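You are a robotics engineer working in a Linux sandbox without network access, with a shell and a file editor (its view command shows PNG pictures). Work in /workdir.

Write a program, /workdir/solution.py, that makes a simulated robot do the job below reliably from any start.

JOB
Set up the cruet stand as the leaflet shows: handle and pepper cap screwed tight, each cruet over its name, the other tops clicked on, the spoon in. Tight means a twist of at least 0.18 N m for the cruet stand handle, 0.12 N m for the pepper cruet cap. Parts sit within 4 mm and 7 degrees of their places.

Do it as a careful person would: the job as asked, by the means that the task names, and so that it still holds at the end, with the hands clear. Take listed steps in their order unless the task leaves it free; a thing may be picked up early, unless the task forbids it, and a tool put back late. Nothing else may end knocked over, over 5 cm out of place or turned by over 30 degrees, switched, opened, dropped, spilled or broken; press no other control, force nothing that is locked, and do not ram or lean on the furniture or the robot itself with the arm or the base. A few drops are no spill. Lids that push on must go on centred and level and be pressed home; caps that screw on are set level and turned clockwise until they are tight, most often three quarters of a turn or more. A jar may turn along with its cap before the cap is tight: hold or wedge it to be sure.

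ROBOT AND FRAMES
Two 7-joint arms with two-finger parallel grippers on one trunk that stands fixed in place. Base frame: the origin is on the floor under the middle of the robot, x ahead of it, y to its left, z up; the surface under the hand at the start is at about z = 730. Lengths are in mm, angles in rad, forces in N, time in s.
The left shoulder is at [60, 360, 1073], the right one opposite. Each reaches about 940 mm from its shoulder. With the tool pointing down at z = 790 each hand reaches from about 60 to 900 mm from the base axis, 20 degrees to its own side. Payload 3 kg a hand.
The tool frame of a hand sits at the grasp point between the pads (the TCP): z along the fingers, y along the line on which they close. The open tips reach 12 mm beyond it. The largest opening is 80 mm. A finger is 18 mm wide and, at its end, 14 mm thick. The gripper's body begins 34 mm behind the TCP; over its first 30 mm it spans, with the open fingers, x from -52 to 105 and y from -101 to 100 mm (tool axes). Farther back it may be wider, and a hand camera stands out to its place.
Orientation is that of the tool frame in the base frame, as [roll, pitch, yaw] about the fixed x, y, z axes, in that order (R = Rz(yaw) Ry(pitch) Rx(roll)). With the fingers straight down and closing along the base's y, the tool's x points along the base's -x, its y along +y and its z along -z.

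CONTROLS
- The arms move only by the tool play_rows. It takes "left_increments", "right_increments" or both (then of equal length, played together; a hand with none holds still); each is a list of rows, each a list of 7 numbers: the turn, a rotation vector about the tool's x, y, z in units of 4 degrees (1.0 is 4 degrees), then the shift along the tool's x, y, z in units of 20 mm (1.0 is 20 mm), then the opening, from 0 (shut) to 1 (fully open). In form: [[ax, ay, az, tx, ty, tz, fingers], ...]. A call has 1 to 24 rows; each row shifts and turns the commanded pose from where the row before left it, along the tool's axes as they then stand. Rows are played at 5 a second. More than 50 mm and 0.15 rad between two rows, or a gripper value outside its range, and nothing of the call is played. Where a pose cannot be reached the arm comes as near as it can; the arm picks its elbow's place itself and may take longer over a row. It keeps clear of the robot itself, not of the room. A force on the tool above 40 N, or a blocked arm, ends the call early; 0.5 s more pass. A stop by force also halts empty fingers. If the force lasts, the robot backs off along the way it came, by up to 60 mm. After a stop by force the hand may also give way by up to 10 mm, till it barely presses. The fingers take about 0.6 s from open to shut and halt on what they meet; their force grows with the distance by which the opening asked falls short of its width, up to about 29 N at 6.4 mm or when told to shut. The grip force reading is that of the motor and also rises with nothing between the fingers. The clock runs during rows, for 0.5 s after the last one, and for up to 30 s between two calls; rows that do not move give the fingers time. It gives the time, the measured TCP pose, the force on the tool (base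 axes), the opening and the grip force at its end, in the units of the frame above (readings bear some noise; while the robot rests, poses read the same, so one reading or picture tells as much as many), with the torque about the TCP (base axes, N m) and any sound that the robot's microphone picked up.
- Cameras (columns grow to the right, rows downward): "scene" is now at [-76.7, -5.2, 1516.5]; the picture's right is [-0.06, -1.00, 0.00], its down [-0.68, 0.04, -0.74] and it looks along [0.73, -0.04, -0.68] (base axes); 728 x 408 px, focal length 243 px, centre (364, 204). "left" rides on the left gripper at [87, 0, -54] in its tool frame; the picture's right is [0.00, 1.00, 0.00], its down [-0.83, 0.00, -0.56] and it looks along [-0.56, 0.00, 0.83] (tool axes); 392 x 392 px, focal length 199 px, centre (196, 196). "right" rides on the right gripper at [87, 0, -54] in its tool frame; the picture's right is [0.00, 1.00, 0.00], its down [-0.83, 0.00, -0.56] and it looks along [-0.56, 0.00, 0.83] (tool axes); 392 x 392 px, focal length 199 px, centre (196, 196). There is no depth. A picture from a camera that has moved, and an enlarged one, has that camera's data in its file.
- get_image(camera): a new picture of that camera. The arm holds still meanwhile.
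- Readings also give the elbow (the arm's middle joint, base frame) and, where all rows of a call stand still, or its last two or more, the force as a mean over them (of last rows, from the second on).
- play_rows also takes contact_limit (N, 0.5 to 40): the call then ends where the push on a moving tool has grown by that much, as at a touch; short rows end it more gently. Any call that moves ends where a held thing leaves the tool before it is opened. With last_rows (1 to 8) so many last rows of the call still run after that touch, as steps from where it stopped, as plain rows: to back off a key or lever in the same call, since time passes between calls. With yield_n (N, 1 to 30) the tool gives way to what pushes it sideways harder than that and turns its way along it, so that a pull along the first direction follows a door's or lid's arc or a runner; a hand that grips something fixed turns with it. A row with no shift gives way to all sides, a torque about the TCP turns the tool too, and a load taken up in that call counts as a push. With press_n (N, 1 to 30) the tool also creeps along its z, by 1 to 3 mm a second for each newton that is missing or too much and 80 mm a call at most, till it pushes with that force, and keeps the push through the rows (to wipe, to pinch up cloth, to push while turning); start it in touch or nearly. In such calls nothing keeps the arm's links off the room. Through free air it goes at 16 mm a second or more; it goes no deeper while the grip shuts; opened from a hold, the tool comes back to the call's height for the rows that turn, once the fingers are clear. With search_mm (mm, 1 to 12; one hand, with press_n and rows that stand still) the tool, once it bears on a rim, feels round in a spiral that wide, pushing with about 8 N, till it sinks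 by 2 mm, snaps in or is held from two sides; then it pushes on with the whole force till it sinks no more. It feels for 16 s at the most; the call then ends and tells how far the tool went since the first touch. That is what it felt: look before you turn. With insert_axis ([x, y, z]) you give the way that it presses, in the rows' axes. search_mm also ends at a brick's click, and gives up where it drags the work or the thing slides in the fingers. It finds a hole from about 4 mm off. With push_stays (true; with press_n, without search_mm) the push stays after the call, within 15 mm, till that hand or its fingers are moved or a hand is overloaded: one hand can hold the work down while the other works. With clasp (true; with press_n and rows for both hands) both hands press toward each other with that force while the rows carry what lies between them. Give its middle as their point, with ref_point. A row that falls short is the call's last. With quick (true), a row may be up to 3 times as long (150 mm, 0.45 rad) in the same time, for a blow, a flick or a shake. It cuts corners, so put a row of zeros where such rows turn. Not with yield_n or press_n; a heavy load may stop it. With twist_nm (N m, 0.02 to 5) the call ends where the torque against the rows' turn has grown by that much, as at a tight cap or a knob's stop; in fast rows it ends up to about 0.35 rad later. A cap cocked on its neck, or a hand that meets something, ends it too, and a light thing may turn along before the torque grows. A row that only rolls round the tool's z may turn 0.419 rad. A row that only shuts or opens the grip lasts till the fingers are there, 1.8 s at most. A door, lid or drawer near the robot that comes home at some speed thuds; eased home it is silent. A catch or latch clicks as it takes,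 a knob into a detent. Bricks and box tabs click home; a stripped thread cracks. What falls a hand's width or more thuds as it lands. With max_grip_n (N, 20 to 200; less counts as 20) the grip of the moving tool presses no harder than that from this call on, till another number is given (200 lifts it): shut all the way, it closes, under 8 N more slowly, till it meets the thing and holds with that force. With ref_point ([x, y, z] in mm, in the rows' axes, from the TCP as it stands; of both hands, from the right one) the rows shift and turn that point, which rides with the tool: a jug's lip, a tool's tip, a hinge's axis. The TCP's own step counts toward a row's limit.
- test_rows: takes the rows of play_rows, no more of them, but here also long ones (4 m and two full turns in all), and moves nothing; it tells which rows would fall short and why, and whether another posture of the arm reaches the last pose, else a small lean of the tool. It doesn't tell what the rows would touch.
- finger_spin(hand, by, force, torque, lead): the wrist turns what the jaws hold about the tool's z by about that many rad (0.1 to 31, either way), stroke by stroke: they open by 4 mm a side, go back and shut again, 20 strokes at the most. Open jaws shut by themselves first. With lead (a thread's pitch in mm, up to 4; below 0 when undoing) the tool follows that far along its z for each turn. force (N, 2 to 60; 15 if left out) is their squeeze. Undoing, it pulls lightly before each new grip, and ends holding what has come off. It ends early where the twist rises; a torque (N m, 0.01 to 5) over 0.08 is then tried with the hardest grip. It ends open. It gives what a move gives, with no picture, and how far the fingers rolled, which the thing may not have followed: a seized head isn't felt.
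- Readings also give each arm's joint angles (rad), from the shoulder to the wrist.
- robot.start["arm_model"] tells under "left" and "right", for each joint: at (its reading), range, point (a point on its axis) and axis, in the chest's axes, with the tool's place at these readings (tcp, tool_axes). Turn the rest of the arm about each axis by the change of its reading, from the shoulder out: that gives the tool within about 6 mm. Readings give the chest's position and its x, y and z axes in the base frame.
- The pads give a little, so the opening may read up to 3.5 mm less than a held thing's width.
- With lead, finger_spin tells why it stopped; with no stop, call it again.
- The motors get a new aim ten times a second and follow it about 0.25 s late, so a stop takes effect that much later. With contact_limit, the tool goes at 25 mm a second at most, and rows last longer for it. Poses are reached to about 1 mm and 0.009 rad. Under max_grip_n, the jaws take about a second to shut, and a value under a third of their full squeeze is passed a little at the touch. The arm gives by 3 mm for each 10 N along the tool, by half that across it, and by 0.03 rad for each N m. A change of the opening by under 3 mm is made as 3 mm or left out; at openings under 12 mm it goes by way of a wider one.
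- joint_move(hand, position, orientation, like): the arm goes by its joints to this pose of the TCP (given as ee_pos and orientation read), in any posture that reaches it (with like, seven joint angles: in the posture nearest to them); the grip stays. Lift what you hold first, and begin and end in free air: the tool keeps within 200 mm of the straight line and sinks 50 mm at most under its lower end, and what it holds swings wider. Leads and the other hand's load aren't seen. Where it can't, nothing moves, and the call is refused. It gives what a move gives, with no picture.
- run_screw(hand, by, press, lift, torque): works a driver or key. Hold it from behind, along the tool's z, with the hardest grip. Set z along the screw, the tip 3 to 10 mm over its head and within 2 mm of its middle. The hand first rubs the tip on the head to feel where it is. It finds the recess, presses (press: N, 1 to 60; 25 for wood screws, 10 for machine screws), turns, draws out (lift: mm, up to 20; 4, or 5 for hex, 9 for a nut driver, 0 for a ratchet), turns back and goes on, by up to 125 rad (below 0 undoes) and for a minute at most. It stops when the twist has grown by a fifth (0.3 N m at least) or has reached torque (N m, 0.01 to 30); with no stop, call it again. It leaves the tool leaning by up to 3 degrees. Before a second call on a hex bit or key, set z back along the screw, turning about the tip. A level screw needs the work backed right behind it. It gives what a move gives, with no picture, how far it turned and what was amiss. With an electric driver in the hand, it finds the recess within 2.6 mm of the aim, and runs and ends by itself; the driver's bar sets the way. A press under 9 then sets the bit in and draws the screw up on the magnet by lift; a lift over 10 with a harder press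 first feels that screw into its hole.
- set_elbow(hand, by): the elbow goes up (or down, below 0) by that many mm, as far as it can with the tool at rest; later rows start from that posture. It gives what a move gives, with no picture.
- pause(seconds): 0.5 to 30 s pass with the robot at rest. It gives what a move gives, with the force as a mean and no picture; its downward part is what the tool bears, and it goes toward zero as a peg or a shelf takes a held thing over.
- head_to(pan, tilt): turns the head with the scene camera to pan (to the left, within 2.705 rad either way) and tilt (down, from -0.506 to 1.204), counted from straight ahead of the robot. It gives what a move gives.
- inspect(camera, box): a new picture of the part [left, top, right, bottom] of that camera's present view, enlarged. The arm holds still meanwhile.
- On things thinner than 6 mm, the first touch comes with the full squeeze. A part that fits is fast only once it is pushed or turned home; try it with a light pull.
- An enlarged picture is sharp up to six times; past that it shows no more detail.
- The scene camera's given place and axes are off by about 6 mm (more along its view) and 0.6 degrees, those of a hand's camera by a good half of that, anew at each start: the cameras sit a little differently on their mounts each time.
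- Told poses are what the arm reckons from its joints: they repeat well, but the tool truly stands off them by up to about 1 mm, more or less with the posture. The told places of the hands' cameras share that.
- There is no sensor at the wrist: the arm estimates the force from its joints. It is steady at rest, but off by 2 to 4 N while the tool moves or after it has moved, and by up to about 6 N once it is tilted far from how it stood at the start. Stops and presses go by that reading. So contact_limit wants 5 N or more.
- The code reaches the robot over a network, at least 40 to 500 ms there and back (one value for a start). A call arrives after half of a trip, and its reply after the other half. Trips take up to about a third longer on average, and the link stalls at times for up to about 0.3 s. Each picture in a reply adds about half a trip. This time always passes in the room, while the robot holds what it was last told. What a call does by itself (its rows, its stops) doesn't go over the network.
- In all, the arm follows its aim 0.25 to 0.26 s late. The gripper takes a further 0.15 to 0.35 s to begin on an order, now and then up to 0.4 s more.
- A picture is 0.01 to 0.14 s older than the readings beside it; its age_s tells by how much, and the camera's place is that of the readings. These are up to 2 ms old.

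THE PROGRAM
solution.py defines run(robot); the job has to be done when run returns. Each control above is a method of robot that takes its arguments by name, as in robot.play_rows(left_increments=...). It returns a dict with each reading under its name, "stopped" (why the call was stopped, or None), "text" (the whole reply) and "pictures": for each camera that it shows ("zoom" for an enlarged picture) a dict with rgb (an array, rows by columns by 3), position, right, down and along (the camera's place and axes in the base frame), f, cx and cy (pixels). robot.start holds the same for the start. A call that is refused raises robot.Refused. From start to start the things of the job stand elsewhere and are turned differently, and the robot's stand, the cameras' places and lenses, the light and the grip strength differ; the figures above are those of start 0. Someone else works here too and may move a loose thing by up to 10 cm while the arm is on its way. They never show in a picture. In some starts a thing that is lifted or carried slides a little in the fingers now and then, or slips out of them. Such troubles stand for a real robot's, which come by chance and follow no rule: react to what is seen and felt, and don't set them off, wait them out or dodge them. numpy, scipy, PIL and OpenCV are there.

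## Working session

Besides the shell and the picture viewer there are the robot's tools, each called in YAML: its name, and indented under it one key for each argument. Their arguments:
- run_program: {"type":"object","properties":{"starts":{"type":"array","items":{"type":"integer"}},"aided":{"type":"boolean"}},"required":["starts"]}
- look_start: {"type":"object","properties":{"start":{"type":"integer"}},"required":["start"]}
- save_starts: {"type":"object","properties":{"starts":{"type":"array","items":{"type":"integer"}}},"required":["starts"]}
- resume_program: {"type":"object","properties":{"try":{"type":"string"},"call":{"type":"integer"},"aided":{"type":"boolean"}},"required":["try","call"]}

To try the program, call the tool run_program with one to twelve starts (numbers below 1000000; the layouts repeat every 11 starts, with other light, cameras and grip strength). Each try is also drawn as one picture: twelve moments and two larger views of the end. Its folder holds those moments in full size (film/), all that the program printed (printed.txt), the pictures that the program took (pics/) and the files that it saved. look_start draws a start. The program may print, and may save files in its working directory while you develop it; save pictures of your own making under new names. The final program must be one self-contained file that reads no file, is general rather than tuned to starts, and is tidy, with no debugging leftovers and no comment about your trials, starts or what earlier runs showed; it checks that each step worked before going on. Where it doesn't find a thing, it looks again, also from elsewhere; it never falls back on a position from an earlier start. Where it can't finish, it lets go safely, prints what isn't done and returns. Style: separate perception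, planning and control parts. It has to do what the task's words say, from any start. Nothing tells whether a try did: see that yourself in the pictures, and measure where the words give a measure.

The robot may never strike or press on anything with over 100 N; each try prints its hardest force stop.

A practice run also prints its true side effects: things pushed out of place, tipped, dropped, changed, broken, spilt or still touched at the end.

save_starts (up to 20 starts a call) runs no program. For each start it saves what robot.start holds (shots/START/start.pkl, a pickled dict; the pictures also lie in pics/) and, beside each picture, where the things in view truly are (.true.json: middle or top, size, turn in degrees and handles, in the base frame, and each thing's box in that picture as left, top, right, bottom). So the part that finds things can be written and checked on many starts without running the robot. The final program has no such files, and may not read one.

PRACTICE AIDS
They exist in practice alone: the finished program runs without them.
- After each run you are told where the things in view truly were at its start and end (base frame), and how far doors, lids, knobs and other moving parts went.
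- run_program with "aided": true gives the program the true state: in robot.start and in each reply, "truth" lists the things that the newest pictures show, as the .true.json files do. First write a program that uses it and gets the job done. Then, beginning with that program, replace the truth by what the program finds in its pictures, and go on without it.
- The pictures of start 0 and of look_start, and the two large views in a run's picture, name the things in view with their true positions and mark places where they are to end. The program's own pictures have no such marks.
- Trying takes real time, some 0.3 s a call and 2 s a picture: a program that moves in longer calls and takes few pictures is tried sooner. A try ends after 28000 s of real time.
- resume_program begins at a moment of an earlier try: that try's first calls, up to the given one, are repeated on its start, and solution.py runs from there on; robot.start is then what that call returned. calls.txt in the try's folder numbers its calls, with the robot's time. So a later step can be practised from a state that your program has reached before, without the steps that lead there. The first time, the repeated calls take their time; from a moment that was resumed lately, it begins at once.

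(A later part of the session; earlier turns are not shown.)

View /workdir/tmp/a.png

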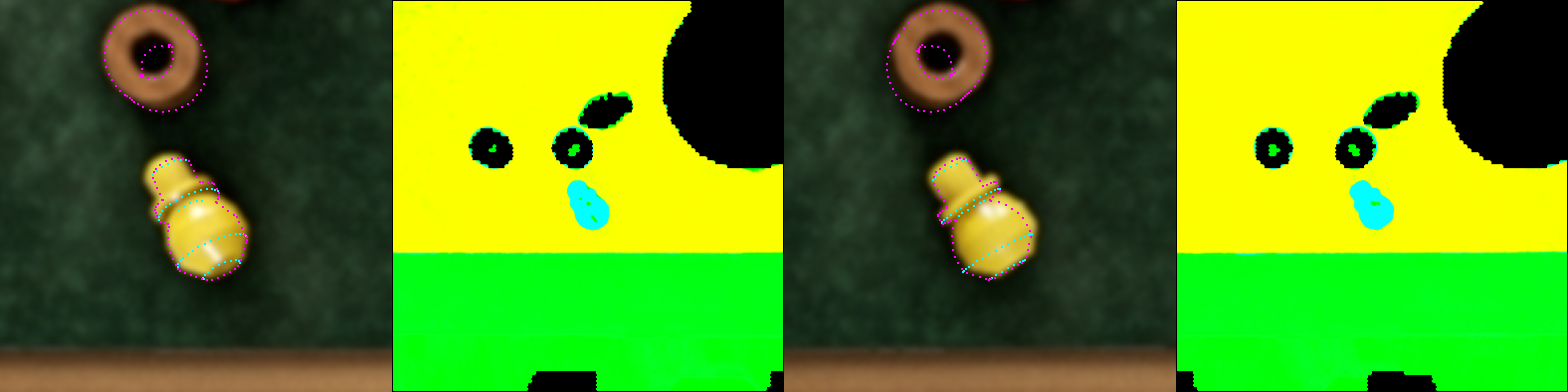

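```bash
cd /workdir; wc -l src/*; ls runs | tail -12; cat src/a_geometry.py src/b_parts.py
```

```text
   351 src/a_geometry.py
   140 src/b_parts.py
   521 src/c_perception.py
   470 src/d_planning.py
   194 src/e_control.py
   385 src/f_handling.py
   214 src/g_job.py
  2275 total
033_start0
034_start3
035_start111
035_start112
035_start113
035_start114
036_start115
036_start116
036_start117
036_start118
036_start119
036_start120
"""Sets up a cruet stand with two arms and their hand cameras.

The program has five parts: geometry and the shapes of the things, perception
(outlines of those shapes fitted to pictures), planning (grasps, put-down spots
and ways that keep clear of everything), control (the robot's calls) and the job
itself.  Lengths are in mm, angles in degrees unless a name says otherwise, and
poses are 4 x 4 matrices in the base frame.
"""
from collections import Counter, namedtuple
from contextlib import suppress
from copy import copy
from functools import partial
from itertools import compress, islice, product

import cv2
import numpy as np
from scipy.spatial.transform import Rotation

# =============================================================================
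# Geometry
# =============================================================================

X, Y, UP = np.eye(3)


def unit(v):
    v = np.asarray(v, float)
    return v / (np.linalg.norm(v, axis=-1, keepdims=True) + 1e-12)


def dot(a, b):
    return (a * b).sum(-1)


def pose_of(rotation=np.eye(3), position=(0, 0, 0)):
    rotation, position = np.asarray(rotation), np.asarray(position)
    pose = np.zeros(np.broadcast_shapes(rotation.shape[:-2], position.shape[:-1]) + (4, 4))
    pose[..., :3, :3], pose[..., :3, 3], pose[..., 3, 3] = rotation, position, 1
    return pose


def shift(*vector):
    return pose_of(position=np.hstack(vector))


def turn(axis, angle, about=(0, 0, 0)):
    """The turn by an angle (or several) round an axis through a point."""
    vector = np.multiply.outer(np.radians(angle), axis)
    rotation = Rotation.from_rotvec(vector).as_matrix()
    return pose_of(rotation, about - rotation @ np.asarray(about, float))


def inverse(pose):
    rotation = np.swapaxes(pose[..., :3, :3], -1, -2)
    return pose_of(rotation, -(rotation @ pose[..., :3, 3:])[..., 0])


def carry(pose, points):
    return np.asarray(points) @ np.swapaxes(pose[..., :3, :3], -1, -2) + (
        pose[:3, 3] if pose.ndim == 2 else pose[..., None, :3, 3])


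def aligning(a, b):
    """The shortest turn that takes direction a to direction b."""
    axis = np.cross(a, b)
    return turn(unit(axis) if np.linalg.norm(axis) > 1e-6 else X, angle_between(a, b))


def angle_between(a, b):
    return np.degrees(np.arccos(np.clip(dot(unit(a), unit(b)), -1, 1)))


def heading(vector):
    return np.degrees(np.arctan2(vector[..., 1], vector[..., 0]))


def wrap(angle, period=360.0):
    return (angle + period / 2) % period - period / 2


def step_between(a, b):
    """The shift (base axes) and the rotation vector (a's axes, rad) from pose a to pose b."""
    return b[:3, 3] - a[:3, 3], Rotation.from_matrix(a[:3, :3].T @ b[:3, :3]).as_rotvec()


def subdivide(poses, length, angle):
    """Poses along a chain of straight pieces, at most that far apart, without the first."""
    chain = []
    for a, b in zip(poses, poses[1:]):
        move, spin = step_between(a, b)
        count = int(np.ceil(max(np.linalg.norm(move) / length,
                                np.degrees(np.linalg.norm(spin)) / angle, 1e-6)))
        parts = np.arange(1, count + 1)[:, None] / count
        chain.extend(pose_of(a[:3, :3] @ Rotation.from_rotvec(parts * spin).as_matrix(),
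                             a[:3, 3] + parts * move))
    return np.array(chain)


def raised(pose, height):
    return shift(0, 0, height) @ pose


def drawn_back(tool, length):
    return tool @ shift(0, 0, -length)


def pointing(azimuth, lean, roll=0):
    """A tool whose fingers lean from straight down toward an azimuth.

    With roll 0 the camera is on the low, near side; with roll 180 on the high, far side.
    """
    return turn(UP, azimuth) @ turn(Y, 180 - np.asarray(lean)) @ turn(UP, roll)


def placed(pose, position):
    return pose_of(pose[..., :3, :3], position)


# =============================================================================
# Shapes
# =============================================================================

YELLOW, RED, BLACK, CREAM, BLUE, STEEL, WOOD, BAIZE, CLEAR = range(9)

# Where two faces meet: point, direction, both normals, the way across, both colours, length.
Seams = namedtuple("Seams", "point tangent normal_a normal_b across colour_a colour_b length")
# What a camera sees of the seams: `inside` is the colour on the side that `outward` leaves.
Outline = namedtuple("Outline", "point outward inside length")


def joined(records):
    return type(records[0])(*map(np.concatenate, zip(*records)))


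def selected(record, which):
    return type(record)(*(field[which] for field in record))


class Turned:
    """A round solid, from its profile: (radius, height, colour of the next stretch) points."""

    CELL, RIM = 0.25, 4.0

    def __init__(self, profile, place=np.eye(4)):
        self.place = place
        self.corners = np.array([p[:2] for p in profile], float)
        self.colours = []
        for p in profile[:-1]:
            self.colours.append(p[2] if len(p) > 2 else self.colours[-1])
        self.opaque = any(colour != CLEAR for colour in self.colours)
        self.low = np.array([0, self.corners[:, 1].min() - self.RIM])
        self.high = self.corners.max(0) + self.RIM
        cells = np.stack(np.meshgrid(*(np.arange(a, b + 1, self.CELL)
                                       for a, b in zip(self.low, self.high)), indexing="ij"), -1)
        nearest, inside = np.inf, False
        for a, b in zip(self.corners, np.roll(self.corners, -1, 0)):
            if a[0] or b[0]:
                along = np.clip((cells - a) @ (b - a) / (dot(b - a, b - a) + 1e-9), 0, 1)
                nearest = np.minimum(nearest, np.linalg.norm(
                    cells - a - along[..., None] * (b - a), axis=-1))
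            if a[1] != b[1]:
                crossing = a[0] + (cells[..., 1] - a[1]) * (b[0] - a[0]) / (b[1] - a[1])
                inside = inside ^ (((a[1] > cells[..., 1]) != (b[1] > cells[..., 1]))
                                   & (cells[..., 0] < crossing))
        self.table = np.where(inside, -nearest, nearest).astype(np.float32)

    def distance(self, points):
        flat = np.stack([np.hypot(points[..., 0], points[..., 1]), points[..., 2]], -1)
        near = np.clip(flat, self.low, self.high)
        cell = ((near - self.low) / self.CELL + 0.5).astype(int)
        value, beyond = self.table[cell[..., 0], cell[..., 1]], np.linalg.norm(flat - near, axis=-1)
        return np.where(beyond > 0, np.hypot(value, beyond), value)

    @staticmethod
    def spun(flat, angles):
        return np.stack([flat[0] * np.cos(angles), flat[0] * np.sin(angles),
                         np.full_like(angles, flat[1])], -1)

    def stations(self, spacing):
        """Points along the profile, with the number of their stretch and their length."""
        for i, (a, b) in enumerate(zip(self.corners, self.corners[1:])):
            count = int(np.ceil(np.linalg.norm(b - a) / spacing))
            for k in range(count):
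                yield a + (b - a) * (k + 0.5) / count, i, np.linalg.norm(b - a) / count

    def surface(self, spacing):
        rings = [*self.corners, *(flat for flat, _, length in self.stations(spacing)
                                  if length > spacing / 2)]
        return np.concatenate([
            self.spun(flat, np.linspace(0, 2 * np.pi, 1 + int(6.3 * flat[0] / spacing), False))
            for flat in rings])

    def seams(self):
        runs = unit(np.diff(self.corners, axis=0))
        normals = runs[:, ::-1] * [1, -1]
        closed = np.allclose(self.corners[0], self.corners[-1])
        found = []

        def add(flat, angles, a, b, spread, length):
            same = np.ones(len(angles))
            along, around = self.spun(runs[a] + runs[b], angles), self.spun(X, angles + np.pi / 2)
            tangent, across = (unit(along), around) if spread else (around, along)
            found.append(Seams(
                self.spun(flat, angles), tangent, self.spun(normals[a], angles - spread),
                self.spun(normals[b], angles + spread), across,
                same.astype(int) * self.colours[a], same.astype(int) * self.colours[b],
                same * length))

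        for i in range(0 if closed else 1, len(runs)):
            radius = self.corners[i, 0]
            angles = np.linspace(0, 2 * np.pi, int(np.clip(3 * radius, 8, 90)), False)
            add(self.corners[i], angles, i - 1, i, 0, 2 * np.pi * radius / len(angles))
        angles = np.linspace(0, 2 * np.pi, 48, False)
        for flat, i, length in self.stations(2.5):
            if abs(runs[i, 1]) > 0.05:
                add(flat, angles, i, i, np.pi / 48, length)
        return joined(found)


class Block:
    """A box between two corners; without a colour it takes up room but is not seen."""

    def __init__(self, low, high, colour=None, place=np.eye(4)):
        self.place = place @ shift(np.add(low, high) / 2)
        self.half, self.colour = np.abs(np.subtract(high, low)) / 2, colour
        self.opaque = colour is not None

    def distance(self, points):
        out = np.abs(points) - self.half
        return np.linalg.norm(np.maximum(out, 0), axis=-1) + np.minimum(out.max(-1), 0)

    def surface(self, spacing):
        spacing = max(spacing, self.half.max() / 20)
        grid = np.stack(np.meshgrid(*(np.linspace(-h, h, 2 + int(2 * h / spacing))
                                      for h in self.half)), -1).reshape(-1, 3)
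        return grid[self.distance(grid) > -1e-6]

    def seams(self):
        found = []
        for along in range(3):
            tangent, a, b = np.roll(np.eye(3), -along, 0)
            count = int(np.clip(self.half[along], 1, 60))
            stations = (np.arange(count)[:, None] + 0.5) / count * 2 - 1
            for side_a, side_b in ((a, b), (a, -b), (-a, b), (-a, -b)):
                same = np.ones((count, 1))
                found.append(Seams(
                    (stations * tangent + side_a + side_b) * self.half, same * tangent,
                    same * side_a, same * side_b, same * (side_b - side_a),
                    *[np.full(count, self.colour if self.opaque else CLEAR)] * 2,
                    np.full(count, 2 * self.half[along] / count * self.opaque)))
        return joined(found)


class Shape:
    """A rigid thing made of solids; z is its axis and its foot is at z = 0.

    Its vagueness is how much thinner or thicker it may look: polished steel fades at its sides.
    """

    def __init__(self, *solids, is_round=False, vagueness=0.1):
        self.solids, self.is_round, self.vagueness = solids, is_round, vagueness
        self.frames = [inverse(solid.place) for solid in solids]
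        self.points = np.concatenate([carry(s.place, s.surface(3.5)) for s in solids])
        self.centre = (self.points.min(0) + self.points.max(0)) / 2 * (UP if is_round else 1)
        self.radius = np.linalg.norm(self.points - self.centre, axis=1).max()
        self.corners = np.array(list(product(*zip(self.points.min(0), self.points.max(0)))))
        seams = []
        for solid in solids:
            own, rotation = solid.seams(), solid.place[:3, :3].T
            seams.append(Seams(carry(solid.place, own.point),
                               *(vector @ rotation for vector in own[1:5]), *own[5:]))
        self.seams = joined(seams)
        self.known_outlines = {}

    def distance(self, points, opaque_only=False):
        return np.min([solid.distance(carry(frame, points))
                       for solid, frame in zip(self.solids, self.frames)
                       if solid.opaque or not opaque_only], 0)

    def blocks(self, origins, rays, limit=np.inf, margin=-0.3):
        """Which of the rays come within a margin of the opaque part of the shape."""
        offset = self.centre - origins
        along = dot(offset, rays)
        chord = (self.radius + margin) ** 2 - dot(offset, offset) + along ** 2
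        half = np.sqrt(np.maximum(chord, 0))
        reach, end = np.maximum(along - half, 1.5), np.minimum(along + half, limit)
        origins, hit = origins + 0 * rays, np.zeros(len(rays), bool)
        live = np.flatnonzero((chord > 0) & (reach < end))
        while len(live):
            gap = self.distance(origins[live] + reach[live, None] * rays[live], True) - margin
            hit[live[gap < 0]] = True
            reach[live] += np.maximum(gap, 1.5)
            live = live[~hit[live] & (reach[live] < end[live])]
        return hit

    def outline(self, eye, up):
        """The silhouettes and colour borders seen from a point, all in the shape's own frame.

        Steel that mirrors what lies below it has no colour of its own.
        """
        s, ray, sides = self.seams, unit(eye - self.seams.point), []
        for normal, colour in ((s.normal_a, s.colour_a), (s.normal_b, s.colour_b)):
            facing = dot(ray, normal)
            dark = (colour == STEEL) & (2 * facing * (normal @ up) - ray @ up < -0.45)
            sides += [facing > 0, np.where(dark, CLEAR, colour)]
        front_a, colour_a, front_b, colour_b = sides
        rim = front_a != front_b
        first = np.where(rim, front_a, colour_a < colour_b)
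        border = front_a & front_b & (colour_a != colour_b)
        crease = front_a & front_b & (dot(s.normal_a, s.normal_b) < 0.75) & (s.colour_a < STEEL)
        keep = (rim | border | crease) & (s.length > 0)
        inside = np.where(rim | border, np.where(first, colour_a, colour_b), CLEAR)[keep]
        s, rim, first, ray = selected(s, keep), rim[keep], first[keep], ray[keep]
        normal = np.cross(s.tangent, ray)
        away = np.where(rim, dot(normal, s.normal_a + s.normal_b),
                        dot(normal, s.across) * np.where(first, 1, -1))
        lines = Outline(s.point, unit(normal) * np.sign(away)[:, None], inside,
                        s.length * np.linalg.norm(normal, axis=1))
        hidden = self.blocks(lines.point, ray)
        hidden |= rim & self.blocks(lines.point + 0.8 * lines.outward, -ray)
        return selected(lines, ~hidden)

    def rough_outline(self, direction, up, count=56):
        """Evenly spread points of the coloured outline from afar; kept for the next time."""
        spin = turn(UP, heading(direction) * self.is_round)[:3, :3]
        key = tuple(np.round(direction @ spin * 5)), tuple(np.round(up @ spin * 2))
        if key not in self.known_outlines:
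            lines = self.outline(self.centre + 2000 * unit(key[0]), unit(key[1]))
            total = np.cumsum(lines.length * np.where(lines.inside == CLEAR, 0.001, 1))
            marks = (np.arange(count) + 0.5) / count * total[-1]
            self.known_outlines[key] = selected(lines, np.searchsorted(total, marks))
        point, outward, colour, _ = self.known_outlines[key]
        return point @ spin.T, outward @ spin.T, colour


Body = namedtuple("Body", "shape pose")


def assembled(pose, bodies):
    """One body out of several, with its own frame at a pose."""
    solids = []
    for body in bodies:
        for solid in map(copy, body.shape.solids):
            solid.place = inverse(pose) @ body.pose @ solid.place
            solids.append(solid)
    return Body(Shape(*solids), pose)


def lowered(shape, pose, floor):
    """The pose moved straight down, or up, till the shape touches a floor."""
    return raised(pose, floor - carry(pose, shape.points)[:, 2].min())


# =============================================================================
# The things of the job, and the gripper
# =============================================================================

PITCH = 28.28           # each name lies this far from the post, along and across the base
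PLATE = 14.0            # height of the base's plate
BOARD_THICKNESS = 12.0
TABLE_HEIGHT = 730.0    # roughly; the pictures tell it exactly
CRUETS = ("oil cruet", "vinegar cruet", "pepper cruet", "mustard cruet")
TOPS = ("oil stopper", "vinegar stopper", "mustard lid")
ORDER = ("frame", "handle", *CRUETS, *TOPS, "spoon")
NAMES = {"oil cruet": (YELLOW, 1, 1), "pepper cruet": (BLACK, 1, -1),
         "mustard cruet": (CREAM, -1, 1), "vinegar cruet": (RED, -1, -1)}


def spot(radius, colour, x, y, z):
    return Turned([(radius + 0.5, 0, STEEL), (radius, 0, colour), (0, 0)], shift(x, y, z))


def cruet(colour, level, *glass):
    filling = Turned([(0, 3, colour), (level, 3), (level, 40, CLEAR), (19.1, 40, colour),
                      (19.1, 50, CLEAR), (level, 50, colour), (0, 50)])
    return filling, Turned([(0, 0, CLEAR), (17.5, 0), (19, 1.5), (19, 52), *glass])


def stopper(colour, *head):
    return Turned([(0, 0, colour), (4.5, 0), (6.15, 1.7), (6.15, 12), (10, 12), (10, 14.5),
                   (5, 15.5), *head])


def cap(z=0.0):
    holes = [(0, 0)] + [(5.5 * np.cos(a), 5.5 * np.sin(a)) for a in np.arange(6) * np.pi / 3]
    return (Turned([(0, 12, STEEL), (14, 12), (14, 0), (17, 0), (17, 14), (15.5, 19.5),
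                    (12, 23.5), (8, 26), (0, 26)], shift(0, 0, z)),
            *(spot(1.2, BLACK, x, y, z + 26) for x, y in holes))


def holder(inner, outer, height, x, y):
    return Turned([(inner, 0, WOOD), (outer, 0), (outer, height), (inner, height), (inner, 0)],
                  shift(x, y, BOARD_THICKNESS))


BOTTLE_NECK = (10.5, 68), (10.5, 84), (7.7, 84), (6.5, 82.5), (6.5, 68), (0, 68)
PEPPER = cruet(BLACK, 18.6, (13.5, 58), (13.5, 70), (0, 70))
RING = [(19.7, 0, STEEL), (23.5, 0), (23.5, 7.2), (20.7, 7.2), (19.7, 6.2), (19.7, 0)]
BOW = [(19.4 + 3.8 * np.cos(a), 3.8 * np.sin(a), STEEL) for a in np.linspace(0, 2 * np.pi, 13)]

BASE = Shape(
    Turned([(0, 0, STEEL), (74, 0), (74, 6), (69, PLATE), (12, PLATE), (7.5, 22), (7.5, 38),
            (9, 45), (0, 45)]),
    Block((-5.5, -5.5, 45), (5.5, 5.5, 65), STEEL),
    Turned([(0, 65, STEEL), (3, 65), (3, 80), (0, 80)]),
    *(spot(17.85, colour, i * PITCH, j * PITCH, PLATE + 0.3) for colour, i, j in NAMES.values()))
TABLE = Shape(Block((-600, -900, -40), (600, 900, 0)))
BOARD = Shape(Block((-150, -370, 0), (150, 370, BOARD_THICKNESS), BAIZE))
HOLDERS = Shape(holder(6.5, 14, 12, -60, 150), holder(6.5, 14, 12, -60, 220),
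                holder(14.5, 20, 8, -60, -150), holder(6, 13, 44, -60, -310),
                holder(0, 2.5, 14, 100, -145))
LEAFLET = Shape(*(Block((0, -210, 0), (thickness, 210, length), colour,
                        turn(UP, side) @ shift(-96.5, 0, 0) @ turn(Y, 20))
                  for side in (0, 180) for thickness, length, colour in ((1, 282, CREAM), (20, 255, None))))

# anchor: a point deep in the part's colour.  bands: (from, to, radius) where it may be gripped.
# host and seat: what it goes on, and where.  depth: how far it goes in.
# tilts: how it usually rests.  spins: the sides from which it can be gripped.
# length: for a grip from end to end.  grain: how coarse the search for it may be.
Part = namedtuple("Part", "shape colour anchor tilts bands host seat depth spins length grain",
                  defaults=[(), None, None, 0, range(0, 360, 15), 0, 1])


def on_name(name, shape, anchor, *bands):
    colour, i, j = NAMES[name]
    return Part(Shape(*shape, is_round=True, vagueness=0.3), colour, anchor, (0, 90), bands, "base",
                shift(i * PITCH, j * PITCH, PLATE), 40)


PARTS = {
    "board": Part(BOARD, BAIZE, (0, 0, 0), (0,), grain=7),
    "leaflet": Part(LEAFLET, CREAM, (-96.5, 0, 0), (0,), grain=6),
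    "base": Part(BASE, YELLOW, (PITCH + 10, PITCH, PLATE), (0,)),
    "frame": Part(
        Shape(*(Block((5.8, -10.3, 0), (10.3, 10.3, 21), STEEL, turn(UP, 90 * k)) for k in range(4)),
              *(Turned(RING, shift(i * PITCH, j * PITCH, 0)) for _, i, j in NAMES.values()),
              vagueness=0.4),
        STEEL, (0, 8, 20), (0,), [(12, 21, 10.3)], "base", shift(0, 0, 45), 35, (0, 90, 180, 270)),
    "handle": Part(
        Shape(Turned([(0, 0, STEEL), (9, 0), (9, 22), (6.2, 28), (4.9, 36), (4.9, 55), (7.5, 66),
                      (3, 75), (0, 75)]),
              Turned(BOW, shift(0, 0, 92) @ turn(X, 90)), vagueness=0.5),
        STEEL, (0, 0, 12), (92,), [(1, 22, 9), (34, 56, 4.9)], "base",
        shift(0, 0, 68) @ turn(UP, 125), 12, (90, 270)),
    "oil cruet": on_name("oil cruet", cruet(YELLOW, 16.5, *BOTTLE_NECK), (0, 0, 40),
                         (2, 52, 19.1), (68, 84, 10.5)),
    "vinegar cruet": on_name("vinegar cruet", cruet(RED, 16.5, *BOTTLE_NECK), (0, 0, 40),
                             (2, 52, 19.1), (68, 84, 10.5)),
    "pepper cruet": on_name("pepper cruet", PEPPER, (0, 0, 40), (2, 52, 19.1), (58, 70, 13.5)),
    "mustard cruet": on_name(
        "mustard cruet", [Turned([(0, 0, CREAM), (17.5, 0), (19, 1.5), (19, 64), (15.5, 64),
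                                  (14.5, 63, CLEAR), (14.5, 5), (0, 5)])], (17, 0, 60), (2, 64, 19)),
    "oil stopper": Part(
        Shape(stopper(YELLOW, (8.7, 18.5), (11.5, 24.5), (11.5, 31), (6, 37), (0, 37)),
              is_round=True),
        YELLOW, (0, 0, 27), (82, 0, 180), [(24.5, 31, 11.5), (1.7, 9, 6.15)], "oil cruet",
        shift(0, 0, 72), 12, length=37),
    "vinegar stopper": Part(
        Shape(stopper(RED, (10.5, 19), (10.5, 29), (2, 43), (0, 43)), is_round=True),
        RED, (0, 0, 24), (91, 0), [(19, 29, 10.5), (1.7, 9, 6.15)], "vinegar cruet",
        shift(0, 0, 72), 12, length=43),
    "pepper cap": Part(Shape(*cap(), vagueness=0.7), STEEL, (10, 0, 23), (0, 90), [(0, 14, 17)],
                       "pepper cruet", shift(0, 0, 66), 4),
    "mustard lid": Part(
        Shape(Turned([(5.2, 0, BLUE), (13, 0), (14, 1), (14, 5), (19, 5), (19, 14), (17, 16),
                      (7, 16), (5.2, 14.2), (5.2, 0)]), is_round=True),
        BLUE, (12, 0, 10), (0, 90, 180), [(5, 14, 19)], "mustard cruet", shift(0, 0, 59), 5),
    "spoon": Part(
        Shape(Turned([(0, 0, STEEL), (1.5, 0), (4.2, 5), (4.2, 10), (1.7, 18), (1.7, 34),
                      (4.8, 37), (4.8, 42.5, CREAM), (8.5, 42.5), (8.5, 44.5), (6.4, 47),
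                      (6.8, 64), (3, 68), (0, 68)]), is_round=True),
        CREAM, (0, 0, 55), (95,), [(47, 64, 6.7), (17, 33, 2.2), (4, 11, 4.2)], "mustard lid",
        shift(0, 0, -26.5), 42.5),
}
LOOSELY_CAPPED, CAPPED = (
    PARTS["pepper cruet"]._replace(shape=Shape(*PEPPER, *cap(z), is_round=True, vagueness=0.4),
                                   bands=[(2, 52, 19.1), (z, z + 14, 17)]) for z in (65, 60))

# In the tool frame; the finger is the one on the +y side, with its pad at y = 0.
FINGER = Shape(Block((-9, 0, -6), (9, 14, 12), BLACK), Block((-10, 0.5, -14), (10, 20, -6), BLACK),
               Block((-10.5, 1, -34), (10.5, 27, -14), BLACK))
PALM = Shape(Block((-21, -101, -70), (21, 101, -34), CREAM), Block((-32, -101, -107), (32, 101, -70)),
             Block((-52, -17, -77), (0, 17, -43)), Block((70, -20, -80), (105, 20, -45)),
             Block((0, -10, -100), (80, 10, -70)), Block((-44, -90, -165), (44, 90, -107)))


def gripper_bodies(tool, opening):
    return [Body(PALM, tool), *(Body(FINGER, tool @ turn(UP, side) @ shift(0, opening / 2, 0))
                                for side in (0, 180))]
```

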